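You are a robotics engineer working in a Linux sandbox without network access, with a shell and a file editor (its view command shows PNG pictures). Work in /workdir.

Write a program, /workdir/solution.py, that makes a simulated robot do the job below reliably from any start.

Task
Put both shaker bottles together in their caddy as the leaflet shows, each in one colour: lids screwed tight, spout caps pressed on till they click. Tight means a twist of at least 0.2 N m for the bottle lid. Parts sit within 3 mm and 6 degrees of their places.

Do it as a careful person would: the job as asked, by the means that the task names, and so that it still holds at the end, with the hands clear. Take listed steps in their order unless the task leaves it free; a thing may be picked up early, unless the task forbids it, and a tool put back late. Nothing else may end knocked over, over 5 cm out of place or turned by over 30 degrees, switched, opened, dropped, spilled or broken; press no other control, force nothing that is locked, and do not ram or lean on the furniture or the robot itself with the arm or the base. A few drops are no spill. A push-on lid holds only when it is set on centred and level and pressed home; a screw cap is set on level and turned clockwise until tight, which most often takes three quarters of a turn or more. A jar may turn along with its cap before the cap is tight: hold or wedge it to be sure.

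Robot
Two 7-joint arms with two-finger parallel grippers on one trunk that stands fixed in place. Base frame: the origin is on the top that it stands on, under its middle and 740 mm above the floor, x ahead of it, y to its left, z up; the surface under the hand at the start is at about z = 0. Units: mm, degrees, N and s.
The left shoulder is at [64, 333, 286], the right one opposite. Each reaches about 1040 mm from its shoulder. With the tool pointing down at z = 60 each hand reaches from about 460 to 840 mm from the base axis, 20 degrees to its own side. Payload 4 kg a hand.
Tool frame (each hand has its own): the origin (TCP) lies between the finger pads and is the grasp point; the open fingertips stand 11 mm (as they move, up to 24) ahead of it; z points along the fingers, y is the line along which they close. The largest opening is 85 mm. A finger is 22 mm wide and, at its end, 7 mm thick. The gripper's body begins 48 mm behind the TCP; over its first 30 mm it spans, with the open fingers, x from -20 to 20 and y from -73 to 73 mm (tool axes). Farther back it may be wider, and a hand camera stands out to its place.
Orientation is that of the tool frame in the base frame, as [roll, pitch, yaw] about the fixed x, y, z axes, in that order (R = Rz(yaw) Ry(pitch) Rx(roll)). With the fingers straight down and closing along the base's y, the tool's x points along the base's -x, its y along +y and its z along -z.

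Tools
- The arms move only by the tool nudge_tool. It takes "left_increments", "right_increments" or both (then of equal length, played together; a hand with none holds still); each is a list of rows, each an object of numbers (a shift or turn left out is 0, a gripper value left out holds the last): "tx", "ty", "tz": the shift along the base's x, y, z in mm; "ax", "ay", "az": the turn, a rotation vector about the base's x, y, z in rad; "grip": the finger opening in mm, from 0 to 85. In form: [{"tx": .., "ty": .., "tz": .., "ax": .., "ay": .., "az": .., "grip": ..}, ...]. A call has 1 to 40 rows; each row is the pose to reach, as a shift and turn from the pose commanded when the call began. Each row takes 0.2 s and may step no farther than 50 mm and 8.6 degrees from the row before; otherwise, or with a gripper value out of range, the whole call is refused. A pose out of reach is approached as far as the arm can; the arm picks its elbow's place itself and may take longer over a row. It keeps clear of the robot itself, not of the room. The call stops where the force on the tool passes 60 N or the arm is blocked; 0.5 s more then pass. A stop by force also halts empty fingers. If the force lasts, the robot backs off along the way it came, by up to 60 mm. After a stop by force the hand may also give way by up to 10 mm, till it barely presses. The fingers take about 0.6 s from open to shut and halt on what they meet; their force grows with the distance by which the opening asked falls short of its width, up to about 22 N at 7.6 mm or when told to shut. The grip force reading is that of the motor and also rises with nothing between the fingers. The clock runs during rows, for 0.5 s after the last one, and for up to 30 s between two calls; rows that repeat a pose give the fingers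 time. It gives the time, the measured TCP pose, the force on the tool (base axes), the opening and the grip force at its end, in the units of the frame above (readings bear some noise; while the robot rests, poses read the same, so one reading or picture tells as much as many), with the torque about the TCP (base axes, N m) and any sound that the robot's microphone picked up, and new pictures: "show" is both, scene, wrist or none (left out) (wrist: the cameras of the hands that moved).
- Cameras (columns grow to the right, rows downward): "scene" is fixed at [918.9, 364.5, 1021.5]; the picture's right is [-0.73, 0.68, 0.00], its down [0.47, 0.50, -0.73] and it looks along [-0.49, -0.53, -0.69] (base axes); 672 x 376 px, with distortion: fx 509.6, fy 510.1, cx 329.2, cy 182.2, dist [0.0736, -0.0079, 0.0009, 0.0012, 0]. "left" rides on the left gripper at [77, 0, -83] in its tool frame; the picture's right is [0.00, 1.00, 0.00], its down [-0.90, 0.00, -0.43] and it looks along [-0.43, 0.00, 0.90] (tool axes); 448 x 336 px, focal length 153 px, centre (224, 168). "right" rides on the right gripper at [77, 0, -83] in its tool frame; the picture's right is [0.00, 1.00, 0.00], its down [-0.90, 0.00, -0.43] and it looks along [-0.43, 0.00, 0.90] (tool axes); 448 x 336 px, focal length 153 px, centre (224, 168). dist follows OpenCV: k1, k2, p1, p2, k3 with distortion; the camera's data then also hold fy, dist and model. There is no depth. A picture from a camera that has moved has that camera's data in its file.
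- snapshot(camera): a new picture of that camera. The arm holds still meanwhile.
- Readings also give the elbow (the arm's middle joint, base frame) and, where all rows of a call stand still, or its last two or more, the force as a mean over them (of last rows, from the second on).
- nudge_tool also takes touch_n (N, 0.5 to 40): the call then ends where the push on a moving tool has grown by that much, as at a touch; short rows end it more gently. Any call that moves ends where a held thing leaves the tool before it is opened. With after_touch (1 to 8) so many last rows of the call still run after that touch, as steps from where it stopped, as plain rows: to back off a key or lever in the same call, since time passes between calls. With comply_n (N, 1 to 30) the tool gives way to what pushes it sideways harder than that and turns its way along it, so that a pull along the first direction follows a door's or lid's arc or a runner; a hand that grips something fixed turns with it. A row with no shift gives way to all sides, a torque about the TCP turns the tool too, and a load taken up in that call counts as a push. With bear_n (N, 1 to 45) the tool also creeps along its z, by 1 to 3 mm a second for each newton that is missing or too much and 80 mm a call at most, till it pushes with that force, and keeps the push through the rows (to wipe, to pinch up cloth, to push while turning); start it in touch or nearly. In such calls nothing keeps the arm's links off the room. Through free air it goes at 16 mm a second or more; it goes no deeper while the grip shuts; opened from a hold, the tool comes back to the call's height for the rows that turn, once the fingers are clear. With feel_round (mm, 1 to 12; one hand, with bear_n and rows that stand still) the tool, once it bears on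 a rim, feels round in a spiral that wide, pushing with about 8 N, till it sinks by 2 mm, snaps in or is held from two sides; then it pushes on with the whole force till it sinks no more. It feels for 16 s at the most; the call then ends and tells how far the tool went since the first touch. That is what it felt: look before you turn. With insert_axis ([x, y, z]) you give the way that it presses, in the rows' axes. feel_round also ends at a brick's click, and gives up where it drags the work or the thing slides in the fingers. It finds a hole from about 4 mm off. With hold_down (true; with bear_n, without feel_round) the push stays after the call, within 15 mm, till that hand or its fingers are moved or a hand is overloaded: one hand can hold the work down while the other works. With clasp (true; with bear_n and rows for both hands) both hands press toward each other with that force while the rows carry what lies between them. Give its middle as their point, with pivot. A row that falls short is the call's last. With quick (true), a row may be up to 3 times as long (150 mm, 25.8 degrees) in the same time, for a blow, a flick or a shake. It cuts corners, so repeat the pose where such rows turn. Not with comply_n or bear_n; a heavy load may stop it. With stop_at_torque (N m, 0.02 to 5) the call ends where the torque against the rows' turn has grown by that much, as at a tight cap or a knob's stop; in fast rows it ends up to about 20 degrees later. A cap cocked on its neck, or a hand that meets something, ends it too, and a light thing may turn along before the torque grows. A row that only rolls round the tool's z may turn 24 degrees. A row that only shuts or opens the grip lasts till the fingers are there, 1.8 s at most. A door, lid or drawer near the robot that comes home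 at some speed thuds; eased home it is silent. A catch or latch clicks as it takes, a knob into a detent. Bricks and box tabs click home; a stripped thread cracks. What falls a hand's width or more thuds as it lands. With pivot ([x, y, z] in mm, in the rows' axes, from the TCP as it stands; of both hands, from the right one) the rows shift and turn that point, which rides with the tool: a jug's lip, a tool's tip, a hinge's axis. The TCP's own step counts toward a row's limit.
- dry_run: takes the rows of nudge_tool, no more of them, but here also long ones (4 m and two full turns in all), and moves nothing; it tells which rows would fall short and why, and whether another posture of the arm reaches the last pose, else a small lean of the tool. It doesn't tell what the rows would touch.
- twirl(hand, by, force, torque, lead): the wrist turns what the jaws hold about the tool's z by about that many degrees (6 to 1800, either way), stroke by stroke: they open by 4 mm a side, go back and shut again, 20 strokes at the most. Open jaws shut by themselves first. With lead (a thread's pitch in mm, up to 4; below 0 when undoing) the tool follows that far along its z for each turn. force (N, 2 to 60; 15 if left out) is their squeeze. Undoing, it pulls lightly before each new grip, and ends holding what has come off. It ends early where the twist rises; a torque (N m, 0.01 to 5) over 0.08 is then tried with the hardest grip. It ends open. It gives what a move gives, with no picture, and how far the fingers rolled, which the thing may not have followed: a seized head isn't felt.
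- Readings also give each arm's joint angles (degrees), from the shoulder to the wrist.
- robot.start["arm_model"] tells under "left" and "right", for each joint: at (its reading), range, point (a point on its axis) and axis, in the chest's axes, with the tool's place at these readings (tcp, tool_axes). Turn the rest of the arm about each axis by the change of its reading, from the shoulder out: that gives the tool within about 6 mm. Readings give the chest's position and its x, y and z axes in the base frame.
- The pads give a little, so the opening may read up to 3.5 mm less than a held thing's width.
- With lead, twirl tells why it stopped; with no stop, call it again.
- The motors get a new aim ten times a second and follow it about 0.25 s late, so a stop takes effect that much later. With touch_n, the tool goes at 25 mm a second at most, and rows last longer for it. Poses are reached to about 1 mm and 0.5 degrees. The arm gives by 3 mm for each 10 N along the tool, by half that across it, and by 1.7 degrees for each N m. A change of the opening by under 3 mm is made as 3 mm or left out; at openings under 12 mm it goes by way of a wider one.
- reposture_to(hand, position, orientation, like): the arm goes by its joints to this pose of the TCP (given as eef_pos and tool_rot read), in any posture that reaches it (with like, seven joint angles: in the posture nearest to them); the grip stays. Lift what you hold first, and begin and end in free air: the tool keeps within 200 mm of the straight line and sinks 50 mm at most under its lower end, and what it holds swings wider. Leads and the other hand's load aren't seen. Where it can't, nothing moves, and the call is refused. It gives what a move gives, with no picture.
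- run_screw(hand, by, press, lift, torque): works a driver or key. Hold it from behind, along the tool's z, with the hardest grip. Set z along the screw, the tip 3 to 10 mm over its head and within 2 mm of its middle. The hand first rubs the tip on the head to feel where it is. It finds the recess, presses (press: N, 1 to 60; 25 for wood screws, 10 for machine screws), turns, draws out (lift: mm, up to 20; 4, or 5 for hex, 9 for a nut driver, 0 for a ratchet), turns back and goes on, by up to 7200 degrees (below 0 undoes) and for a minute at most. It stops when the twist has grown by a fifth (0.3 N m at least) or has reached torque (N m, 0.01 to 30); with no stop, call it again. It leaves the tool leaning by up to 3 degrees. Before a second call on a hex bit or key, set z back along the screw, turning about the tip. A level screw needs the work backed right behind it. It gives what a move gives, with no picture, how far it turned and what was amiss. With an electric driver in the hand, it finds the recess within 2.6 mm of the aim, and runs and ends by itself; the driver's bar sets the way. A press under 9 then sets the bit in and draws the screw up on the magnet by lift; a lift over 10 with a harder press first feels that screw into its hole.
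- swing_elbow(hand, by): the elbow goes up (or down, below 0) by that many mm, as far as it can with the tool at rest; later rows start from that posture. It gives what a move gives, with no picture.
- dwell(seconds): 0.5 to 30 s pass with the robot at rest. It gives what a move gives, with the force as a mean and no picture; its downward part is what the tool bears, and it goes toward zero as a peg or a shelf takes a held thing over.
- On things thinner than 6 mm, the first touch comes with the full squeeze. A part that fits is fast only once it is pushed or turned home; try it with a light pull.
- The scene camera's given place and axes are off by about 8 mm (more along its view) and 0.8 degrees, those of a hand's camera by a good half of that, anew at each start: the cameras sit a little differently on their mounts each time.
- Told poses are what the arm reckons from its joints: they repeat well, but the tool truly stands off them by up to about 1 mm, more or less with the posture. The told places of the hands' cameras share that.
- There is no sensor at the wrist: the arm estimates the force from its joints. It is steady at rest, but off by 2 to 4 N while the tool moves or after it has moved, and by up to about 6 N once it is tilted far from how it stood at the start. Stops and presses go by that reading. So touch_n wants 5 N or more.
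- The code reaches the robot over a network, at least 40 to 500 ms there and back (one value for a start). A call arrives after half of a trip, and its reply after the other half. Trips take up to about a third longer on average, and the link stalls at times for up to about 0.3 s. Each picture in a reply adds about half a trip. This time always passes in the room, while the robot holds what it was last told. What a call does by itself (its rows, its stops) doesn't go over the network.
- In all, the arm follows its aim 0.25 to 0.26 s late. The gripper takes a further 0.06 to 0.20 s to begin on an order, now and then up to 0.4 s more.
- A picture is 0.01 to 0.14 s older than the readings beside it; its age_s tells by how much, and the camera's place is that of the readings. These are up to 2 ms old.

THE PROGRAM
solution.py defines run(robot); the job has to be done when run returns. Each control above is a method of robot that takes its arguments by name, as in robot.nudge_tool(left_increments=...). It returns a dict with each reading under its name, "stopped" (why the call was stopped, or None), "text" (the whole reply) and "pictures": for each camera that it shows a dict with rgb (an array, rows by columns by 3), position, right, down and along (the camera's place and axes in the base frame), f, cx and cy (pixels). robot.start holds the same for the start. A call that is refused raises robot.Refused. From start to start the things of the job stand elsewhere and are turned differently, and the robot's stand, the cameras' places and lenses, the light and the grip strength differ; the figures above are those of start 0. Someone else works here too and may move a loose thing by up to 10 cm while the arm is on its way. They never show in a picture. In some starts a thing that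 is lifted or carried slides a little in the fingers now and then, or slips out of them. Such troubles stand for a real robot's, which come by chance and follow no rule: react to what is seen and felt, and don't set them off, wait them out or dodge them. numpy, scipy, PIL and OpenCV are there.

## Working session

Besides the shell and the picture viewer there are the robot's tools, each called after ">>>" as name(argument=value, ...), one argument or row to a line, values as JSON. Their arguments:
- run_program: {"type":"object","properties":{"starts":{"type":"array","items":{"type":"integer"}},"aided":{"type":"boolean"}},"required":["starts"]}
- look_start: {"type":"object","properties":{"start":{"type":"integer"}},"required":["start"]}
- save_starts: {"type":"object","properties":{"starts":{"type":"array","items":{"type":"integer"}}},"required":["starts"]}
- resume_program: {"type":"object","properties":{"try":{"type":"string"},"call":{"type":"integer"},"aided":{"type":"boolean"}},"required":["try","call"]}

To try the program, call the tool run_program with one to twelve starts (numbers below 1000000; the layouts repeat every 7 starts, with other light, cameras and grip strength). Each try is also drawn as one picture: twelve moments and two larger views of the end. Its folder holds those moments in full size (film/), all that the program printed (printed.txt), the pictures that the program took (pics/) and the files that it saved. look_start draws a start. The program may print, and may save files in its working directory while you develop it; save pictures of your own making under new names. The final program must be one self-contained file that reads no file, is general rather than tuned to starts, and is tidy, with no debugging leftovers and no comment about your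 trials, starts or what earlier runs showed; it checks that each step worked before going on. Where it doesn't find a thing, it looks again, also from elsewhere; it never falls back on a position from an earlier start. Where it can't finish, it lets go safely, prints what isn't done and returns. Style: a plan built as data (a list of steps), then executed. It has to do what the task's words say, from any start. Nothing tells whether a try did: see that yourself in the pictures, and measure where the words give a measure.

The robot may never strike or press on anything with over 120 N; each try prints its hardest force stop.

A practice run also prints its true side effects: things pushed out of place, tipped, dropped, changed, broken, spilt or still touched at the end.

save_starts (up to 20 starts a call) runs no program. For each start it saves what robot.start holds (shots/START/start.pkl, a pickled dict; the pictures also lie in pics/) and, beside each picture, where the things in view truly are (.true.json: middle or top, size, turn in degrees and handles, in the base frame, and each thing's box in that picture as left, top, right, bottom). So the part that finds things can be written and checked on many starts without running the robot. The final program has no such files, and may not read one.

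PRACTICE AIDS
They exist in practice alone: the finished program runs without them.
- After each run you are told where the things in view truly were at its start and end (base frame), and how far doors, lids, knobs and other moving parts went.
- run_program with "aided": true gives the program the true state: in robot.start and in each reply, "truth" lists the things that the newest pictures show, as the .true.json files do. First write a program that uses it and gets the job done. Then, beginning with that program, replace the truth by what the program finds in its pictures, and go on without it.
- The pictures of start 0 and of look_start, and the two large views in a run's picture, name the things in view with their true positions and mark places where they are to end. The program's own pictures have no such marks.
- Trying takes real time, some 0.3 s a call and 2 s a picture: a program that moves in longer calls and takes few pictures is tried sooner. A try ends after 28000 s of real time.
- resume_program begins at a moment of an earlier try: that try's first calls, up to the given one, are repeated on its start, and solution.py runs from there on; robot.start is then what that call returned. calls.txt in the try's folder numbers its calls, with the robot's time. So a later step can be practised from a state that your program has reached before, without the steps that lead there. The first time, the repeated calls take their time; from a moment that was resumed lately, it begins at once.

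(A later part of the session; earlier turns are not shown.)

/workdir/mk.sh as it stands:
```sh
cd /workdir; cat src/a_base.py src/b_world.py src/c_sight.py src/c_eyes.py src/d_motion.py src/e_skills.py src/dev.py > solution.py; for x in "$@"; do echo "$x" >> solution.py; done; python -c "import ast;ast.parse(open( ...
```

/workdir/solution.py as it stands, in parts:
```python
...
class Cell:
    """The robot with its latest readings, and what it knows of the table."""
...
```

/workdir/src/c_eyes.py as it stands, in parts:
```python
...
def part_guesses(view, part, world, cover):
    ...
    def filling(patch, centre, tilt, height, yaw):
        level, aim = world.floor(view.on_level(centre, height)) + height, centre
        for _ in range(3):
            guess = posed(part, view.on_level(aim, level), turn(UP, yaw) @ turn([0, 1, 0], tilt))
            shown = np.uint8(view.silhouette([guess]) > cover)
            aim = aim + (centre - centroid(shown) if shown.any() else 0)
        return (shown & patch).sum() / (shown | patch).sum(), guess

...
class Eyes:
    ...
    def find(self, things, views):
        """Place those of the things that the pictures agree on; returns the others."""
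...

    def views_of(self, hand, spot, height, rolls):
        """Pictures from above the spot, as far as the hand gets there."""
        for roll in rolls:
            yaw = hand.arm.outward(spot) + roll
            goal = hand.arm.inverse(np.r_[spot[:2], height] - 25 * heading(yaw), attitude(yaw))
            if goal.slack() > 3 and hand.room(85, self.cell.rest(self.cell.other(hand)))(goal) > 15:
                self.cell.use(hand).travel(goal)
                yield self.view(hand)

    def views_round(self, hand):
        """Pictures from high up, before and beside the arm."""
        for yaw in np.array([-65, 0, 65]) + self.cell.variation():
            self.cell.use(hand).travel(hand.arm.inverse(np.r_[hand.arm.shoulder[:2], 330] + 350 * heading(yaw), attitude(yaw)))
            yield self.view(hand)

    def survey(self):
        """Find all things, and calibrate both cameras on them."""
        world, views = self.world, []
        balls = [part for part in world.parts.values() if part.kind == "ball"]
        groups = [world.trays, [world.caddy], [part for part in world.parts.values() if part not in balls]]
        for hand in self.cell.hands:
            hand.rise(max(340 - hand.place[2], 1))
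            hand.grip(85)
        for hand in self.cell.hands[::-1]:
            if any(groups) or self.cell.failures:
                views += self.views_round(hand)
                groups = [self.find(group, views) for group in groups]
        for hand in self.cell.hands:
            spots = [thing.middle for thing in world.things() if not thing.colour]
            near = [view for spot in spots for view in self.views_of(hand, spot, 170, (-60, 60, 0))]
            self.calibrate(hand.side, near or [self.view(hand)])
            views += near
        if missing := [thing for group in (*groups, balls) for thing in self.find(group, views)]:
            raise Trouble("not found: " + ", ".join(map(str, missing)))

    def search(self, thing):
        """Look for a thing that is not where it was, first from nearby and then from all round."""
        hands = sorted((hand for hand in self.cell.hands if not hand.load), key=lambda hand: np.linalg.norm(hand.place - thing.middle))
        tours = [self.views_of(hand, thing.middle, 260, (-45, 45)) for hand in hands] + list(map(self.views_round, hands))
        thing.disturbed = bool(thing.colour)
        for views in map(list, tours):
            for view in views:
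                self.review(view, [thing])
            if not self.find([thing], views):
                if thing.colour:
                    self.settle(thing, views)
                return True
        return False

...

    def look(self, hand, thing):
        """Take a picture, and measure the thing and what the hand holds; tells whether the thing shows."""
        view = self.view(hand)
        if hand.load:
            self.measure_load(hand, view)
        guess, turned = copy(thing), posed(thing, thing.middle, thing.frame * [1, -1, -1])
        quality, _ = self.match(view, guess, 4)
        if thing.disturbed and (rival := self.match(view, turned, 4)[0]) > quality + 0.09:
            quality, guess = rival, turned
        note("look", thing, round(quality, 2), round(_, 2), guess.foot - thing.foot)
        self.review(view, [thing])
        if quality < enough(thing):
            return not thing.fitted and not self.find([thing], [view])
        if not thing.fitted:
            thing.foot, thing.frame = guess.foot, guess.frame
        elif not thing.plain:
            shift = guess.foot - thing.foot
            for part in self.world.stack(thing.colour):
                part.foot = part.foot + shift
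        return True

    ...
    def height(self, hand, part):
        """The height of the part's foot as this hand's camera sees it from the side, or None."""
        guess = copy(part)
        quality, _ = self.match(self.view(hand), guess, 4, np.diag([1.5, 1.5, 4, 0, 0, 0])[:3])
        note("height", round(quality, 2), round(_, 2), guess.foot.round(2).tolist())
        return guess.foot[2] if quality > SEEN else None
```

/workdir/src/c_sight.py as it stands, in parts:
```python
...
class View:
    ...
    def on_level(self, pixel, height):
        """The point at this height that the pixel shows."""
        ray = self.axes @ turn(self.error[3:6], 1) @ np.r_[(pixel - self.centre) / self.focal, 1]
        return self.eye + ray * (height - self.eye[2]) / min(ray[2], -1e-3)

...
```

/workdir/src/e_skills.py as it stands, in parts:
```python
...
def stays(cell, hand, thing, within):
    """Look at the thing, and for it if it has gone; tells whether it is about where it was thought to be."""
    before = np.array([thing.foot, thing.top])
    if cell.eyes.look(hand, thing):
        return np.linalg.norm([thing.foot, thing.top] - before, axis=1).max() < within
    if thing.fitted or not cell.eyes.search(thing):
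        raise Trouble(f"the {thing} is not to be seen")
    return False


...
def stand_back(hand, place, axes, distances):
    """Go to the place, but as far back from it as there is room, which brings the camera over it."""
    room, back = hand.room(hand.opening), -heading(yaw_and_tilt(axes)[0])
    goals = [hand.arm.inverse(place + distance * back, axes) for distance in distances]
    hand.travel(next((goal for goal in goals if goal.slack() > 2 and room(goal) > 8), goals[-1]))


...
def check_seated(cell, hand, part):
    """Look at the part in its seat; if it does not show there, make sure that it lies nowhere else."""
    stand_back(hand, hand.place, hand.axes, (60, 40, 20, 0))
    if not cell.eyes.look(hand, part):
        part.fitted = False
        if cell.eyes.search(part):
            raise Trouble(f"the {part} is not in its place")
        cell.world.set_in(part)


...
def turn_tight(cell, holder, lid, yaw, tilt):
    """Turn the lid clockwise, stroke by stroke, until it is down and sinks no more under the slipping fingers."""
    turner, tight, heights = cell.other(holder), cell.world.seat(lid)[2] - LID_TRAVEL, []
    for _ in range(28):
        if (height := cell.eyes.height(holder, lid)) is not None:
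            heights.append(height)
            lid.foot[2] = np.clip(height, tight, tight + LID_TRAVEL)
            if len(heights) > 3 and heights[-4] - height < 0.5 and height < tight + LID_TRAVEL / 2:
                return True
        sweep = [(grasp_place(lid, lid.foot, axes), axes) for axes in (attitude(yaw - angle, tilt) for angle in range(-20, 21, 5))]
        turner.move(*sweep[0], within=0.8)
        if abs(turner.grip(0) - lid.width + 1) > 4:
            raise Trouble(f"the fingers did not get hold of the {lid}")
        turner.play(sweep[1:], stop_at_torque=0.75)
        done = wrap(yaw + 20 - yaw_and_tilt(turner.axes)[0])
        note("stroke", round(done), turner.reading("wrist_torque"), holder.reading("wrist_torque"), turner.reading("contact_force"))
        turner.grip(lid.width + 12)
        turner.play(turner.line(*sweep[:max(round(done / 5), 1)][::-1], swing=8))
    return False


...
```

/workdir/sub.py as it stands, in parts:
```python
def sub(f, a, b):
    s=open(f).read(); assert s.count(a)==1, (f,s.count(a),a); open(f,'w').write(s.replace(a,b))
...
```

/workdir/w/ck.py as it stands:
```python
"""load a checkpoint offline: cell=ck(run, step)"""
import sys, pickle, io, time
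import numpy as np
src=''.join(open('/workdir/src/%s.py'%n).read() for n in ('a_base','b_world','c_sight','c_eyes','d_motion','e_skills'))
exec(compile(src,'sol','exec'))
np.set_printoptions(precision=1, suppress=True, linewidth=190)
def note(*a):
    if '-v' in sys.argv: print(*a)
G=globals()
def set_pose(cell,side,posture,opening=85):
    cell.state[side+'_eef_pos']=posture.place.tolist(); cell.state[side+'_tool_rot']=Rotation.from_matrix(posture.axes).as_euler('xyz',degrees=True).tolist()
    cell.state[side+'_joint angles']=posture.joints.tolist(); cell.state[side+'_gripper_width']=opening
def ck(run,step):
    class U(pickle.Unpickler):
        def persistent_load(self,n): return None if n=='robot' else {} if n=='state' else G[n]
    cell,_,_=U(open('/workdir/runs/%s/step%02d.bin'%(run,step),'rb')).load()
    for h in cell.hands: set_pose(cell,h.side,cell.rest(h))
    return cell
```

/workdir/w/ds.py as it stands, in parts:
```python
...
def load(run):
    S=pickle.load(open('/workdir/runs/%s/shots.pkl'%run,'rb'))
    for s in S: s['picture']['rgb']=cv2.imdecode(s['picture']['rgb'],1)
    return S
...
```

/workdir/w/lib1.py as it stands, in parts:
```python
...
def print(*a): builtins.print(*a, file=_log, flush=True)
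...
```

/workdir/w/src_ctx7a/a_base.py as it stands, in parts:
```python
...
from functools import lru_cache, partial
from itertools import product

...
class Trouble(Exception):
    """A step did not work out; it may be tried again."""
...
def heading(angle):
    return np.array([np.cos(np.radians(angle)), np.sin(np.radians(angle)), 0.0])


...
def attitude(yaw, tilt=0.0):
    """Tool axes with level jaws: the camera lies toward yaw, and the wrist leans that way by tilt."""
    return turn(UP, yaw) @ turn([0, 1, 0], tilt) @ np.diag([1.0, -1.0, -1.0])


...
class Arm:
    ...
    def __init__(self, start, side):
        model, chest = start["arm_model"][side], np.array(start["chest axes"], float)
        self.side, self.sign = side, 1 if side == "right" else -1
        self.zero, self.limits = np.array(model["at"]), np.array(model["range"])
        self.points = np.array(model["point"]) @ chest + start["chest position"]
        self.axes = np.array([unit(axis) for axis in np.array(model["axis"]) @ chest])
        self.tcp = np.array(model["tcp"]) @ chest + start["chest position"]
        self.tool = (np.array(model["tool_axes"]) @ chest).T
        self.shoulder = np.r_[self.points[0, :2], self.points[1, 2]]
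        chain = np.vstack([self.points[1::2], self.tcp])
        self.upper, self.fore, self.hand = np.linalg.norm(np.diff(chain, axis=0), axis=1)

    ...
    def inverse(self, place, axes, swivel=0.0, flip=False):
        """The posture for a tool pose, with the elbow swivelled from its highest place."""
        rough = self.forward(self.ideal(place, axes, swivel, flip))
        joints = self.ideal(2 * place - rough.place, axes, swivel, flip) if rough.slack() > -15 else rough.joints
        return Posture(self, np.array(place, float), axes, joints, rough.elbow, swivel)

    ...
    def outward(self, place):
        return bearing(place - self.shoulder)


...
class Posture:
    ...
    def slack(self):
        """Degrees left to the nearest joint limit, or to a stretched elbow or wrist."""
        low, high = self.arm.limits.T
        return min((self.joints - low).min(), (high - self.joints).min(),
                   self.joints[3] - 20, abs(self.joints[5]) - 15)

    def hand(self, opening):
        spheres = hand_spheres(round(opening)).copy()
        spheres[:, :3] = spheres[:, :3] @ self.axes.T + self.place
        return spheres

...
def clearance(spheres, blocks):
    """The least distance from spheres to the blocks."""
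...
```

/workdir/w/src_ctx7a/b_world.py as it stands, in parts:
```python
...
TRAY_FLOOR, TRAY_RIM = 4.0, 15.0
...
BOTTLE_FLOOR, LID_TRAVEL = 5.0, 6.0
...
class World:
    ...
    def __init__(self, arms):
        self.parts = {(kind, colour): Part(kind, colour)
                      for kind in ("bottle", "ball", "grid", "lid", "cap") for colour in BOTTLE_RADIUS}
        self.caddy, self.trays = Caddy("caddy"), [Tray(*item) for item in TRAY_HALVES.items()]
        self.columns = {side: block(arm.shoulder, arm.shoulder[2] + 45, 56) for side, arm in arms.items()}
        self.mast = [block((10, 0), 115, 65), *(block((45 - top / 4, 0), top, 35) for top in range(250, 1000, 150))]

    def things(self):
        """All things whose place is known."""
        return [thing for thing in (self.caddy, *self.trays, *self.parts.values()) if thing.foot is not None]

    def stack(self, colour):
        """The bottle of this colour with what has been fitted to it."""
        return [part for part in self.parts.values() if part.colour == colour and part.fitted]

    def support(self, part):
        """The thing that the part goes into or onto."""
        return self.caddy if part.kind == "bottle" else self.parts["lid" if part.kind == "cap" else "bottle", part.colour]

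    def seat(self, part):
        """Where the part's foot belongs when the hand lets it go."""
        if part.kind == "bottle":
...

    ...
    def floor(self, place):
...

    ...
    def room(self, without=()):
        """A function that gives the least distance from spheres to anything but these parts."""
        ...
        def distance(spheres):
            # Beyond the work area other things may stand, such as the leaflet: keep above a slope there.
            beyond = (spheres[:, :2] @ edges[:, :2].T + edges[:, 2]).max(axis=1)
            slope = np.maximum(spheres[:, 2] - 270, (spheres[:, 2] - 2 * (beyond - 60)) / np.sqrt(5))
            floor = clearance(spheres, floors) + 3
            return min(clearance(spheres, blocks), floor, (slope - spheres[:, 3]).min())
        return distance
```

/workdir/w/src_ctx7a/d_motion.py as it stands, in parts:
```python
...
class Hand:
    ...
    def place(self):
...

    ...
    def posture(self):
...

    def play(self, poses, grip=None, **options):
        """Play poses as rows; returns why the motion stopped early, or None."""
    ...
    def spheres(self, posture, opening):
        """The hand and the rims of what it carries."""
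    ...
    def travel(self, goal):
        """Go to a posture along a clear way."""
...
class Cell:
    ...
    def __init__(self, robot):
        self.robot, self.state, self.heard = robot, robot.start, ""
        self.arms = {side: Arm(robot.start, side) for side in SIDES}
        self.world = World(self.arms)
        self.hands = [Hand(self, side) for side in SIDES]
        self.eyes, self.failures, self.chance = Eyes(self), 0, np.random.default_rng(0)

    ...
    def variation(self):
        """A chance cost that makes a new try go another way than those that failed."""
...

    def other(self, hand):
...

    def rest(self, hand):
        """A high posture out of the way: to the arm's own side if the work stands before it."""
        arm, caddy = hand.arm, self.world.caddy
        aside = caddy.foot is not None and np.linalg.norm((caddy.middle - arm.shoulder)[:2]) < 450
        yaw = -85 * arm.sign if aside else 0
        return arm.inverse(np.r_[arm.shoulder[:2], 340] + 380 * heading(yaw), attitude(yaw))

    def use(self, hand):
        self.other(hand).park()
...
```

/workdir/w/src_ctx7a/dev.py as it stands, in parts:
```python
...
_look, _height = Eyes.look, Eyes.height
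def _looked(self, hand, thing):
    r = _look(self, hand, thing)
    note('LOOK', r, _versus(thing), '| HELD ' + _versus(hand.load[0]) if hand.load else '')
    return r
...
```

```bash
cd /workdir/w && cat > v7.py <<'E'
import re,glob,sys,numpy as np
def wrap(a): return (a+180)%360-180
for f in sorted(sum([glob.glob('/workdir/runs/%s/log.txt'%p) for p in sys.argv[1:]],[])):
    cur=None; seqs=[]
    for l in open(f):
        if ' screw left' in l or ' screw right' in l: cur=dict(h=[],y=[],s=[],d=[]); seqs.append(cur)
        if cur is None: continue
        m=re.search(r' height ([\d.]+) [\d.]+ \[.*, ([\d.]+)\]',l)
        if m: cur['h'].append(float(m[2]))
        m=re.search(r'TRUE lid ([\d.]+) yaw ([-\d.]+)',l)
        if m: cur['y'].append(float(m[2]))
        if 'stop_at_torque' in l: cur['s'].append('stopped' in l)
        m=re.search(r' stroke ([-\d]+) ',l)
        if m: cur['d'].append(int(m[1]))
    for s in seqs:
        if len(s['y'])<3: continue
        c=np.cumsum(-wrap(np.diff(s['y']))); h=np.array(s['h']); t=94 if h[0]<110 else 114
        print(f[14:25],'n',len(c),'total %d'%c[-1],'stops at',[int(x) for x,st in zip(c,s['s']) if st],'slips',sum(1 for x,st in zip(c,s['s']) if not st and x>530),'h0 %.1f'%(h[0]-t),'end',(h[-3:]-t).round(1))
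E
python v7.py '023_*' '024_*' '029_*'
```

```text
023_start21 n 17 total 543 stops at [542] slips 3 h0 6.0 end [-0.  -0.4 -0.2]
023_start21 n 17 total 543 stops at [540, 542, 543] slips 1 h0 5.9 end [-0.5 -0.7 -0.5]
024_start0/ n 13 total 519 stops at [] slips 0 h0 6.5 end [1.6 1.2 0.8]
024_start0/ n 16 total 540 stops at [540] slips 2 h0 5.8 end [-0.2 -0.2 -0.2]
024_start29 n 16 total 545 stops at [541, 542, 545] slips 0 h0 5.7 end [-0.5 -0.4 -0.5]
024_start29 n 15 total 540 stops at [541, 540] slips 0 h0 5.6 end [-0.4 -0.8 -0.4]
024_start30 n 16 total 551 stops at [547, 549, 551] slips 0 h0 4.7 end [-1.1 -1.1 -0.8]
024_start30 n 16 total 546 stops at [540, 545, 546] slips 0 h0 6.1 end [0.2 0.2 0.3]
024_start31 n 16 total 542 stops at [540, 541, 542] slips 0 h0 6.0 end [-0.7 -0.4 -0.3]
024_start31 n 16 total 544 stops at [542, 544] slips 1 h0 4.8 end [-0.7 -0.6 -0.5]
024_start33 n 16 total 550 stops at [546, 548, 550] slips 0 h0 5.9 end [-0.4 -0.4  0.1]
024_start33 n 16 total 546 stops at [541, 543, 546] slips 0 h0 5.7 end [-0.4 -0.4 -0.5]
024_start34 n 16 total 548 stops at [538, 550, 548] slips 0 h0 5.4 end [-0.5 -1.  -0.9]
024_start34 n 15 total 544 stops at [542, 544] slips 0 h0 5.9 end [-0.3 -0.3  0.1]
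024_start7/ n 14 total 542 stops at [542] slips 0 h0 4.9 end [-0.5 -1.1 -0.8]
024_start7/ n 16 total 540 stops at [539, 542, 540] slips 0 h0 5.9 end [-0.2 -0.4 -0.5]
029_start45 n 16 total 549 stops at [540, 544, 549] slips 0 h0 5.0 end [-1.2 -1.1 -1.1]
029_start45 n 15 total 544 stops at [542, 544] slips 0 h0 5.5 end [-0.5 -0.7 -0.4]
029_start47 n 17 total 551 stops at [547, 548, 549, 551] slips 0 h0 6.9 end [ 1.  -0.6  1. ]
029_start47 n 17 total 541 stops at [541] slips 3 h0 5.7 end [0.3 0.  0.1]
029_start48 n 16 total 543 stops at [539, 541, 543] slips 0 h0 5.8 end [-0.4 -0.7 -0.8]
029_start48 n 16 total 546 stops at [541, 544, 546] slips 0 h0 5.5 end [-0.6 -0.6 -0.6]
029_start49 n 16 total 542 stops at [542] slips 2 h0 6.7 end [0.8 0.8 0.8]
029_start49 n 16 total 540 stops at [540] slips 2 h0 5.2 end [-1.  -1.1 -1.1]
029_start50 n 15 total 539 stops at [541, 539] slips 0 h0 7.3 end [2.  2.5 2.8]
029_start50 n 16 total 543 stops at [541, 541, 543] slips 0 h0 6.1 end [-0.2 -0.1 -0.2]
029_start51 n 16 total 549 stops at [547, 549] slips 1 h0 5.4 end [-0.8 -0.8 -0.6]
029_start51 n 17 total 543 stops at [542, 542, 542, 543] slips 0 h0 6.9 end [0.7 0.8 0.9]
029_start52 n 15 total 552 stops at [550, 552] slips 0 h0 6.4 end [-0.2 -0.4  0. ]
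029_start52 n 17 total 545 stops at [542, 543, 545] slips 1 h0 5.4 end [ 0.  -0.4  0.2]
029_start53 n 11 total 439 stops at [] slips 0 h0 5.8 end [1.6 1.  1.7]
029_start53 n 16 total 548 stops at [541, 544, 548] slips 0 h0 5.7 end [-0.3 -0.5 -0.3]
029_start54 n 15 total 545 stops at [] slips 2 h0 5.5 end [-0.5 -0.8 -0.7]
029_start54 n 16 total 544 stops at [542, 543, 544] slips 0 h0 5.3 end [-0.2 -0.6 -0.4]
029_start55 n 9 total 358 stops at [] slips 0 h0 6.1 end [2.2 2.7 2.3]
029_start55 n 16 total 564 stops at [544, 564] slips 1 h0 5.1 end [-1.1 -1.1 -1.3]
029_start56 n 15 total 542 stops at [542] slips 1 h0 5.5 end [-1. -1. -1.]
029_start56 n 16 total 541 stops at [541, 543, 541] slips 0 h0 5.8 end [-0.2 -0.4 -0.4]
```

```bash
cd /workdir && python - <<'E'
from sub import *
# --- tightness
sub(E,'''    """Turn the lid clockwise, stroke by stroke, until it is down and sinks no more under the slipping fingers."""
    turner, tight, heights = cell.other(holder), cell.world.seat(lid)[2] - LID_TRAVEL, []
    for _ in range(28):
        if (height := cell.eyes.height(holder, lid)) is not None:
            heights.append(height)
            lid.foot[2] = np.clip(height, tight, tight + LID_TRAVEL)
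            if len(heights) > 3 and heights[-4] - height < 0.5 and height < tight + LID_TRAVEL / 2:
                return True
''','''    """Turn the lid clockwise, stroke by stroke, until it is down and turns no further."""
    turner, tight, heights, resisted = cell.other(holder), cell.world.seat(lid)[2] - LID_TRAVEL, [], 0
    for stroke in range(30):
        if (height := cell.eyes.height(holder, lid)) is not None:
            heights.append(height)
            lid.foot[2] = np.clip(np.mean(heights[-2:]), tight, tight + LID_TRAVEL)
        # Weak fingers slip on the tight lid before the wrist feels it: then it has to be seen to sink no more.
        still = stroke > 18 and len(heights) > 5 and np.mean(heights[-6:-3]) - np.mean(heights[-3:]) < 0.5
        if lid.foot[2] < tight + 0.6 * LID_TRAVEL and (resisted > 1 or still):
            return True
''')
sub(E,'''        turner.play(sweep[1:], stop_at_torque=0.75)
''','''        resisted = resisted + 1 if turner.play(sweep[1:], stop_at_torque=0.75) else resisted
''')
sub(E,"resisted = resisted + 1 if turner.play(sweep[1:], stop_at_torque=0.75) else resisted","resisted += bool(turner.play(sweep[1:], stop_at_torque=0.75))")
# --- fence
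sub(B,'''for top in range(250, 1000, 150))]
''','''for top in range(250, 1000, 150))]
        shoulders = np.array([arm.shoulder[:2] for arm in arms.values()])
        self.fence = np.array([shoulders.min(axis=0) - [280, 140], shoulders.max(axis=0) + [600, 140]])

    def widen(self, places, margin):
        """Note that no wall stands near these places; beyond the fence one may."""
        points = np.vstack([self.fence, *(place[:2] + side * margin for place in places for side in (-1, 1))])
        self.fence = np.array([points.min(axis=0), points.max(axis=0)])

    def within(self, spheres):
        """The least distance from spheres to the fence."""
        return (np.minimum(spheres[:, :2] - self.fence[0], self.fence[1] - spheres[:, :2]) - spheres[:, 3:]).min()
''')
sub(B,"return min(clearance(spheres, blocks), floor, (slope - spheres[:, 3]).min())","return min(clearance(spheres, blocks), floor, (slope - spheres[:, 3]).min(), self.within(spheres))")
sub(D,'''        self.eyes, self.failures''','''        self.world.widen([hand.place for hand in self.hands], 120)
        self.eyes, self.failures''')
sub(D,'''        aside = caddy.foot is not None and np.linalg.norm((caddy.middle - arm.shoulder)[:2]) < 450
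        yaw = -85 * arm.sign if aside else 0
        return arm.inverse(np.r_[arm.shoulder[:2], 340] + 380 * heading(yaw), attitude(yaw))
''','''        aside = caddy.foot is not None and np.linalg.norm((caddy.middle - arm.shoulder)[:2]) < 450
        postures = (arm.inverse(np.r_[arm.shoulder[:2], 340] + 380 * heading(yaw), attitude(yaw))
                    for yaw in arm.sign * aside * np.array([-85, -55, -25, 0]))
        return next(posture for posture in postures if self.world.within(posture.hand(85)) > 15)
''')
sub(C,'''    def views_of(self, hand, spot, height, rolls):
        """Pictures from above the spot, as far as the hand gets there."""
        for roll in rolls:
            yaw = hand.arm.outward(spot) + roll
            goal = hand.arm.inverse(np.r_[spot[:2], height] - 25 * heading(yaw), attitude(yaw))
            if goal.slack() > 3 and hand.room(85, self.cell.rest(self.cell.other(hand)))(goal) > 15:
                self.cell.use(hand).travel(goal)
                yield self.view(hand)

    def views_round(self, hand):
        """Pictures from high up, before and beside the arm."""
        for yaw in np.array([-65, 0, 65]) + self.cell.variation():
            self.cell.use(hand).travel(hand.arm.inverse(np.r_[hand.arm.shoulder[:2], 330] + 350 * heading(yaw), attitude(yaw)))
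            yield self.view(hand)
''','''    def views_from(self, hand, place, offset, yaws):
        """Pictures with the tool at an offset from the place toward each yaw, where there is room for the hand."""
        for yaw in yaws:
            goal = hand.arm.inverse(place + offset * heading(yaw), attitude(yaw))
            if goal.slack() > 3 and hand.room(85, self.cell.rest(self.cell.other(hand)))(goal) > 15:
                self.cell.use(hand).travel(goal)
                yield self.view(hand)

    def views_of(self, hand, spot, height=260, rolls=(-45, 45)):
        """Pictures from above the spot."""
        return self.views_from(hand, np.r_[spot[:2], height], -25, hand.arm.outward(spot) + np.array(rolls))

    def views_round(self, hand, swings=(65, 0, -65)):
        """Pictures from high up, with the arm swung toward the other one by these angles."""
        yaws = hand.arm.sign * (np.array(swings) + self.cell.variation())
        return self.views_from(hand, np.r_[hand.arm.shoulder[:2], 330], 350, yaws)
''')
sub(C,'''                views += self.views_round(hand)
                groups =''','''                views += self.views_round(hand, (65, 0))
                self.find(groups[0], views)
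                world.widen([tray.foot for tray in world.trays if tray.foot is not None], 300)
                views += self.views_round(hand, (-65,))
                groups =''')
sub(C,'''            raise Trouble("not found: " + ", ".join(map(str, missing)))
''','''            raise Trouble("not found: " + ", ".join(map(str, missing)))
        for part in world.parts.values():
            part.foot[2] = world.floor(part.foot)
''')
sub(C,"tours = [self.views_of(hand, thing.middle, 260, (-45, 45)) for hand in hands]","tours = [self.views_of(hand, thing.middle) for hand in hands]")
sub(C,'''        level, aim = world.floor(view.on_level(centre, height)) + height, centre
        for _ in range(3):
''','''        aim = centre
        for _ in range(3):
            level = world.floor(view.on_level(aim, height + TRAY_FLOOR)) + height
''')
sub(C,'''    def look(self, hand, thing):
        """Take a picture, and measure the thing and what the hand holds; tells whether the thing shows."""
        view = self.view(hand)
''','''    def look(self, hand, thing, view):
        """Measure the thing, and what the hand holds, in the hand's picture; tells whether the thing shows."""
''')
sub(E,"    if cell.eyes.look(hand, thing):\n","    if cell.eyes.look(hand, thing, cell.eyes.view(hand)):\n")
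sub(E,'''    """Look at the part in its seat; if it does not show there, make sure that it lies nowhere else."""
    stand_back(hand, hand.place, hand.axes, (60, 40, 20, 0))
    if not cell.eyes.look(hand, part):
''','''    """Look at the part in its seat, if need be from above; if it does not show, make sure that it lies nowhere else."""
    stand_back(hand, hand.place, hand.axes, (60, 40, 20, 0))
    views = chain([cell.eyes.view(hand)], cell.eyes.views_of(hand, part.middle))
    if not any(cell.eyes.look(hand, part, view) for view in views):
''')
sub(A,"from itertools import product","from itertools import chain, product")
sub(A,"        chain = np.vstack([self.points[1::2], self.tcp])\n        self.upper, self.fore, self.hand = np.linalg.norm(np.diff(chain, axis=0), axis=1)","        pivots = np.vstack([self.points[1::2], self.tcp])\n        self.upper, self.fore, self.hand = np.linalg.norm(np.diff(pivots, axis=0), axis=1)")
sub('/workdir/src/dev.py',"def _looked(self, hand, thing):\n    r = _look(self, hand, thing)","def _looked(self, hand, thing, view):\n    r = _look(self, hand, thing, view)")
E
sed -n '/def survey(self)/,/def search/p' src/c_eyes.py; sh mk.sh; sed -n '/#150 /,/#166 /p' runs/029_start50/log.txt | grep -v "   \. "; grep " height\| screw " runs/029_start50/log.txt | head -18
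```

```text
    def survey(self):
        """Find all things, and calibrate both cameras on them."""
        world, views = self.world, []
        balls = [part for part in world.parts.values() if part.kind == "ball"]
        groups = [world.trays, [world.caddy], [part for part in world.parts.values() if part not in balls]]
        for hand in self.cell.hands:
            hand.rise(max(340 - hand.place[2], 1))
            hand.grip(85)
        for hand in self.cell.hands[::-1]:
            if any(groups) or self.cell.failures:
                views += self.views_round(hand, (65, 0))
                self.find(groups[0], views)
                world.widen([tray.foot for tray in world.trays if tray.foot is not None], 300)
                views += self.views_round(hand, (-65,))
                groups = [self.find(group, views) for group in groups]
        for hand in self.cell.hands:
            spots = [thing.middle for thing in world.things() if not thing.colour]
            near = [view for spot in spots for view in self.views_of(hand, spot, 170, (-60, 60, 0))]
            self.calibrate(hand.side, near or [self.view(hand)])
            views += near
        if missing := [thing for group in (*groups, balls) for thing in self.find(group, views)]:
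            raise Trouble("not found: " + ", ".join(map(str, missing)))
        for part in world.parts.values():
            part.foot[2] = world.floor(part.foot)

    def search(self, thing):
 297.0 #151 lower ball for the yellow bottle [0. 0. 0.] short -3.6
 305.7 #157 look ball for the yellow bottle 0.53 1.0 [0.6 0.9 0. ]
 305.7 #157 LOOK True ball for the yellow bottle err [-1.1 -0.6  0. ] tilt /0.0 
 305.7 #157 STEP 4 install ball for the teal bottle
 314.6 #162 look ball for the teal bottle 0.34 1.0 [3.9 4.7 0. ]
 314.6 #162 LOOK True ball for the teal bottle err [-7.7 10.4  0. ] tilt /0.0 
 317.1 #164 look ball for the teal bottle 0.19 1.0 [-2.   0.6  0. ]
 317.1 #164 found ball for the teal bottle 0.51 [ 290.  -684.8    4. ] [0. 0. 1.]
 317.1 #164 LOOK True ball for the teal bottle err [-0.   0.2  0. ] tilt /0.0 
 501.1 #281 STEP 7 screw yellow lid
 545.1 #307 screw left (np.float64(270.0), np.float64(-85.0)) 30 [ 195.1 -268.    66.7] turner 340 22
 590.6 #325 height 0.63 0.45 [195.29, -276.66, 101.31]
 600.6 #331 height 0.62 0.47 [195.21, -276.58, 100.34]
 610.1 #337 height 0.62 0.48 [195.22, -276.67, 100.27]
 619.4 #343 height 0.7 0.46 [195.27, -276.56, 99.99]
 629.1 #349 height 0.66 0.47 [195.19, -276.69, 99.47]
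 639.3 #355 height 0.68 0.45 [195.31, -276.45, 99.38]
 649.0 #361 height 0.69 0.45 [195.36, -276.46, 99.0]
 659.0 #367 height 0.71 0.47 [195.26, -276.55, 98.64]
 668.9 #373 height 0.68 0.46 [195.37, -276.21, 98.23]
 678.9 #379 height 0.65 0.45 [195.2, -276.62, 97.96]
 688.6 #385 height 0.66 0.44 [195.1, -276.54, 97.58]
 698.1 #391 height 0.67 0.43 [195.22, -275.87, 97.2]
 708.3 #397 height 0.71 0.39 [194.52, -278.08, 95.65]
 718.2 #403 height 0.65 0.4 [194.93, -276.93, 95.98]
 727.6 #409 height 0.64 0.43 [193.91, -275.41, 96.45]
 734.6 #415 height 0.75 0.39 [193.1, -275.78, 96.75]
```

```bash
cd /workdir && cd w && python - <<'E'
from ck import *
import time
for run,step in (('029_start46',3),('029_start51',7),('029_start47',9)):
    try:
        cell=ck(run,step)
    except Exception as e: print('old checkpoint has no fence:',e)
st=pickle.load(open('/workdir/shots/10/start.pkl','rb'))
class R: start=st
c=Cell(R); print(c.world.fence)
for h in c.hands:
    print(h.side,c.rest(h).place, h.room(85)(h.posture))
    for s in (65,0,-65):
        yaw=h.arm.sign*s; g=h.arm.inverse(np.r_[h.arm.shoulder[:2],330]+350*heading(yaw),attitude(yaw)); print('  ',s,g.place,g.slack(),h.room(85,c.rest(c.other(h)))(g))
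E
cd ..; sh mk.sh; ls -la solution.py
```

```text
old checkpoint has no fence: 'World' object has no attribute 'fence'
old checkpoint has no fence: 'World' object has no attribute 'fence'
old checkpoint has no fence: 'World' object has no attribute 'fence'
[[-220.1 -549.6]
 [ 660.1  470.1]]
left [440.1 330.1 340. ] -16.0
   65 [208.   12.9 330. ] 38.91605874013649 49.0
   0 [410.1 330.1 330. ] 38.91605874013645 49.0
   -65 [208.  647.3 330. ] 38.916058740136506 -274.43127178686944
right [ 439.9 -329.9  340. ] 45.5
   65 [207.9 -12.7 330. ] 38.90585359556144 49.0
   0 [ 409.9 -329.9  330. ] 38.90585359556151 49.0
   -65 [ 207.9 -647.1  330. ] 38.90585359556145 -194.7432717868693
-rw-r--r-- 1 agent agent 85687 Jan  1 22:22 solution.py
```

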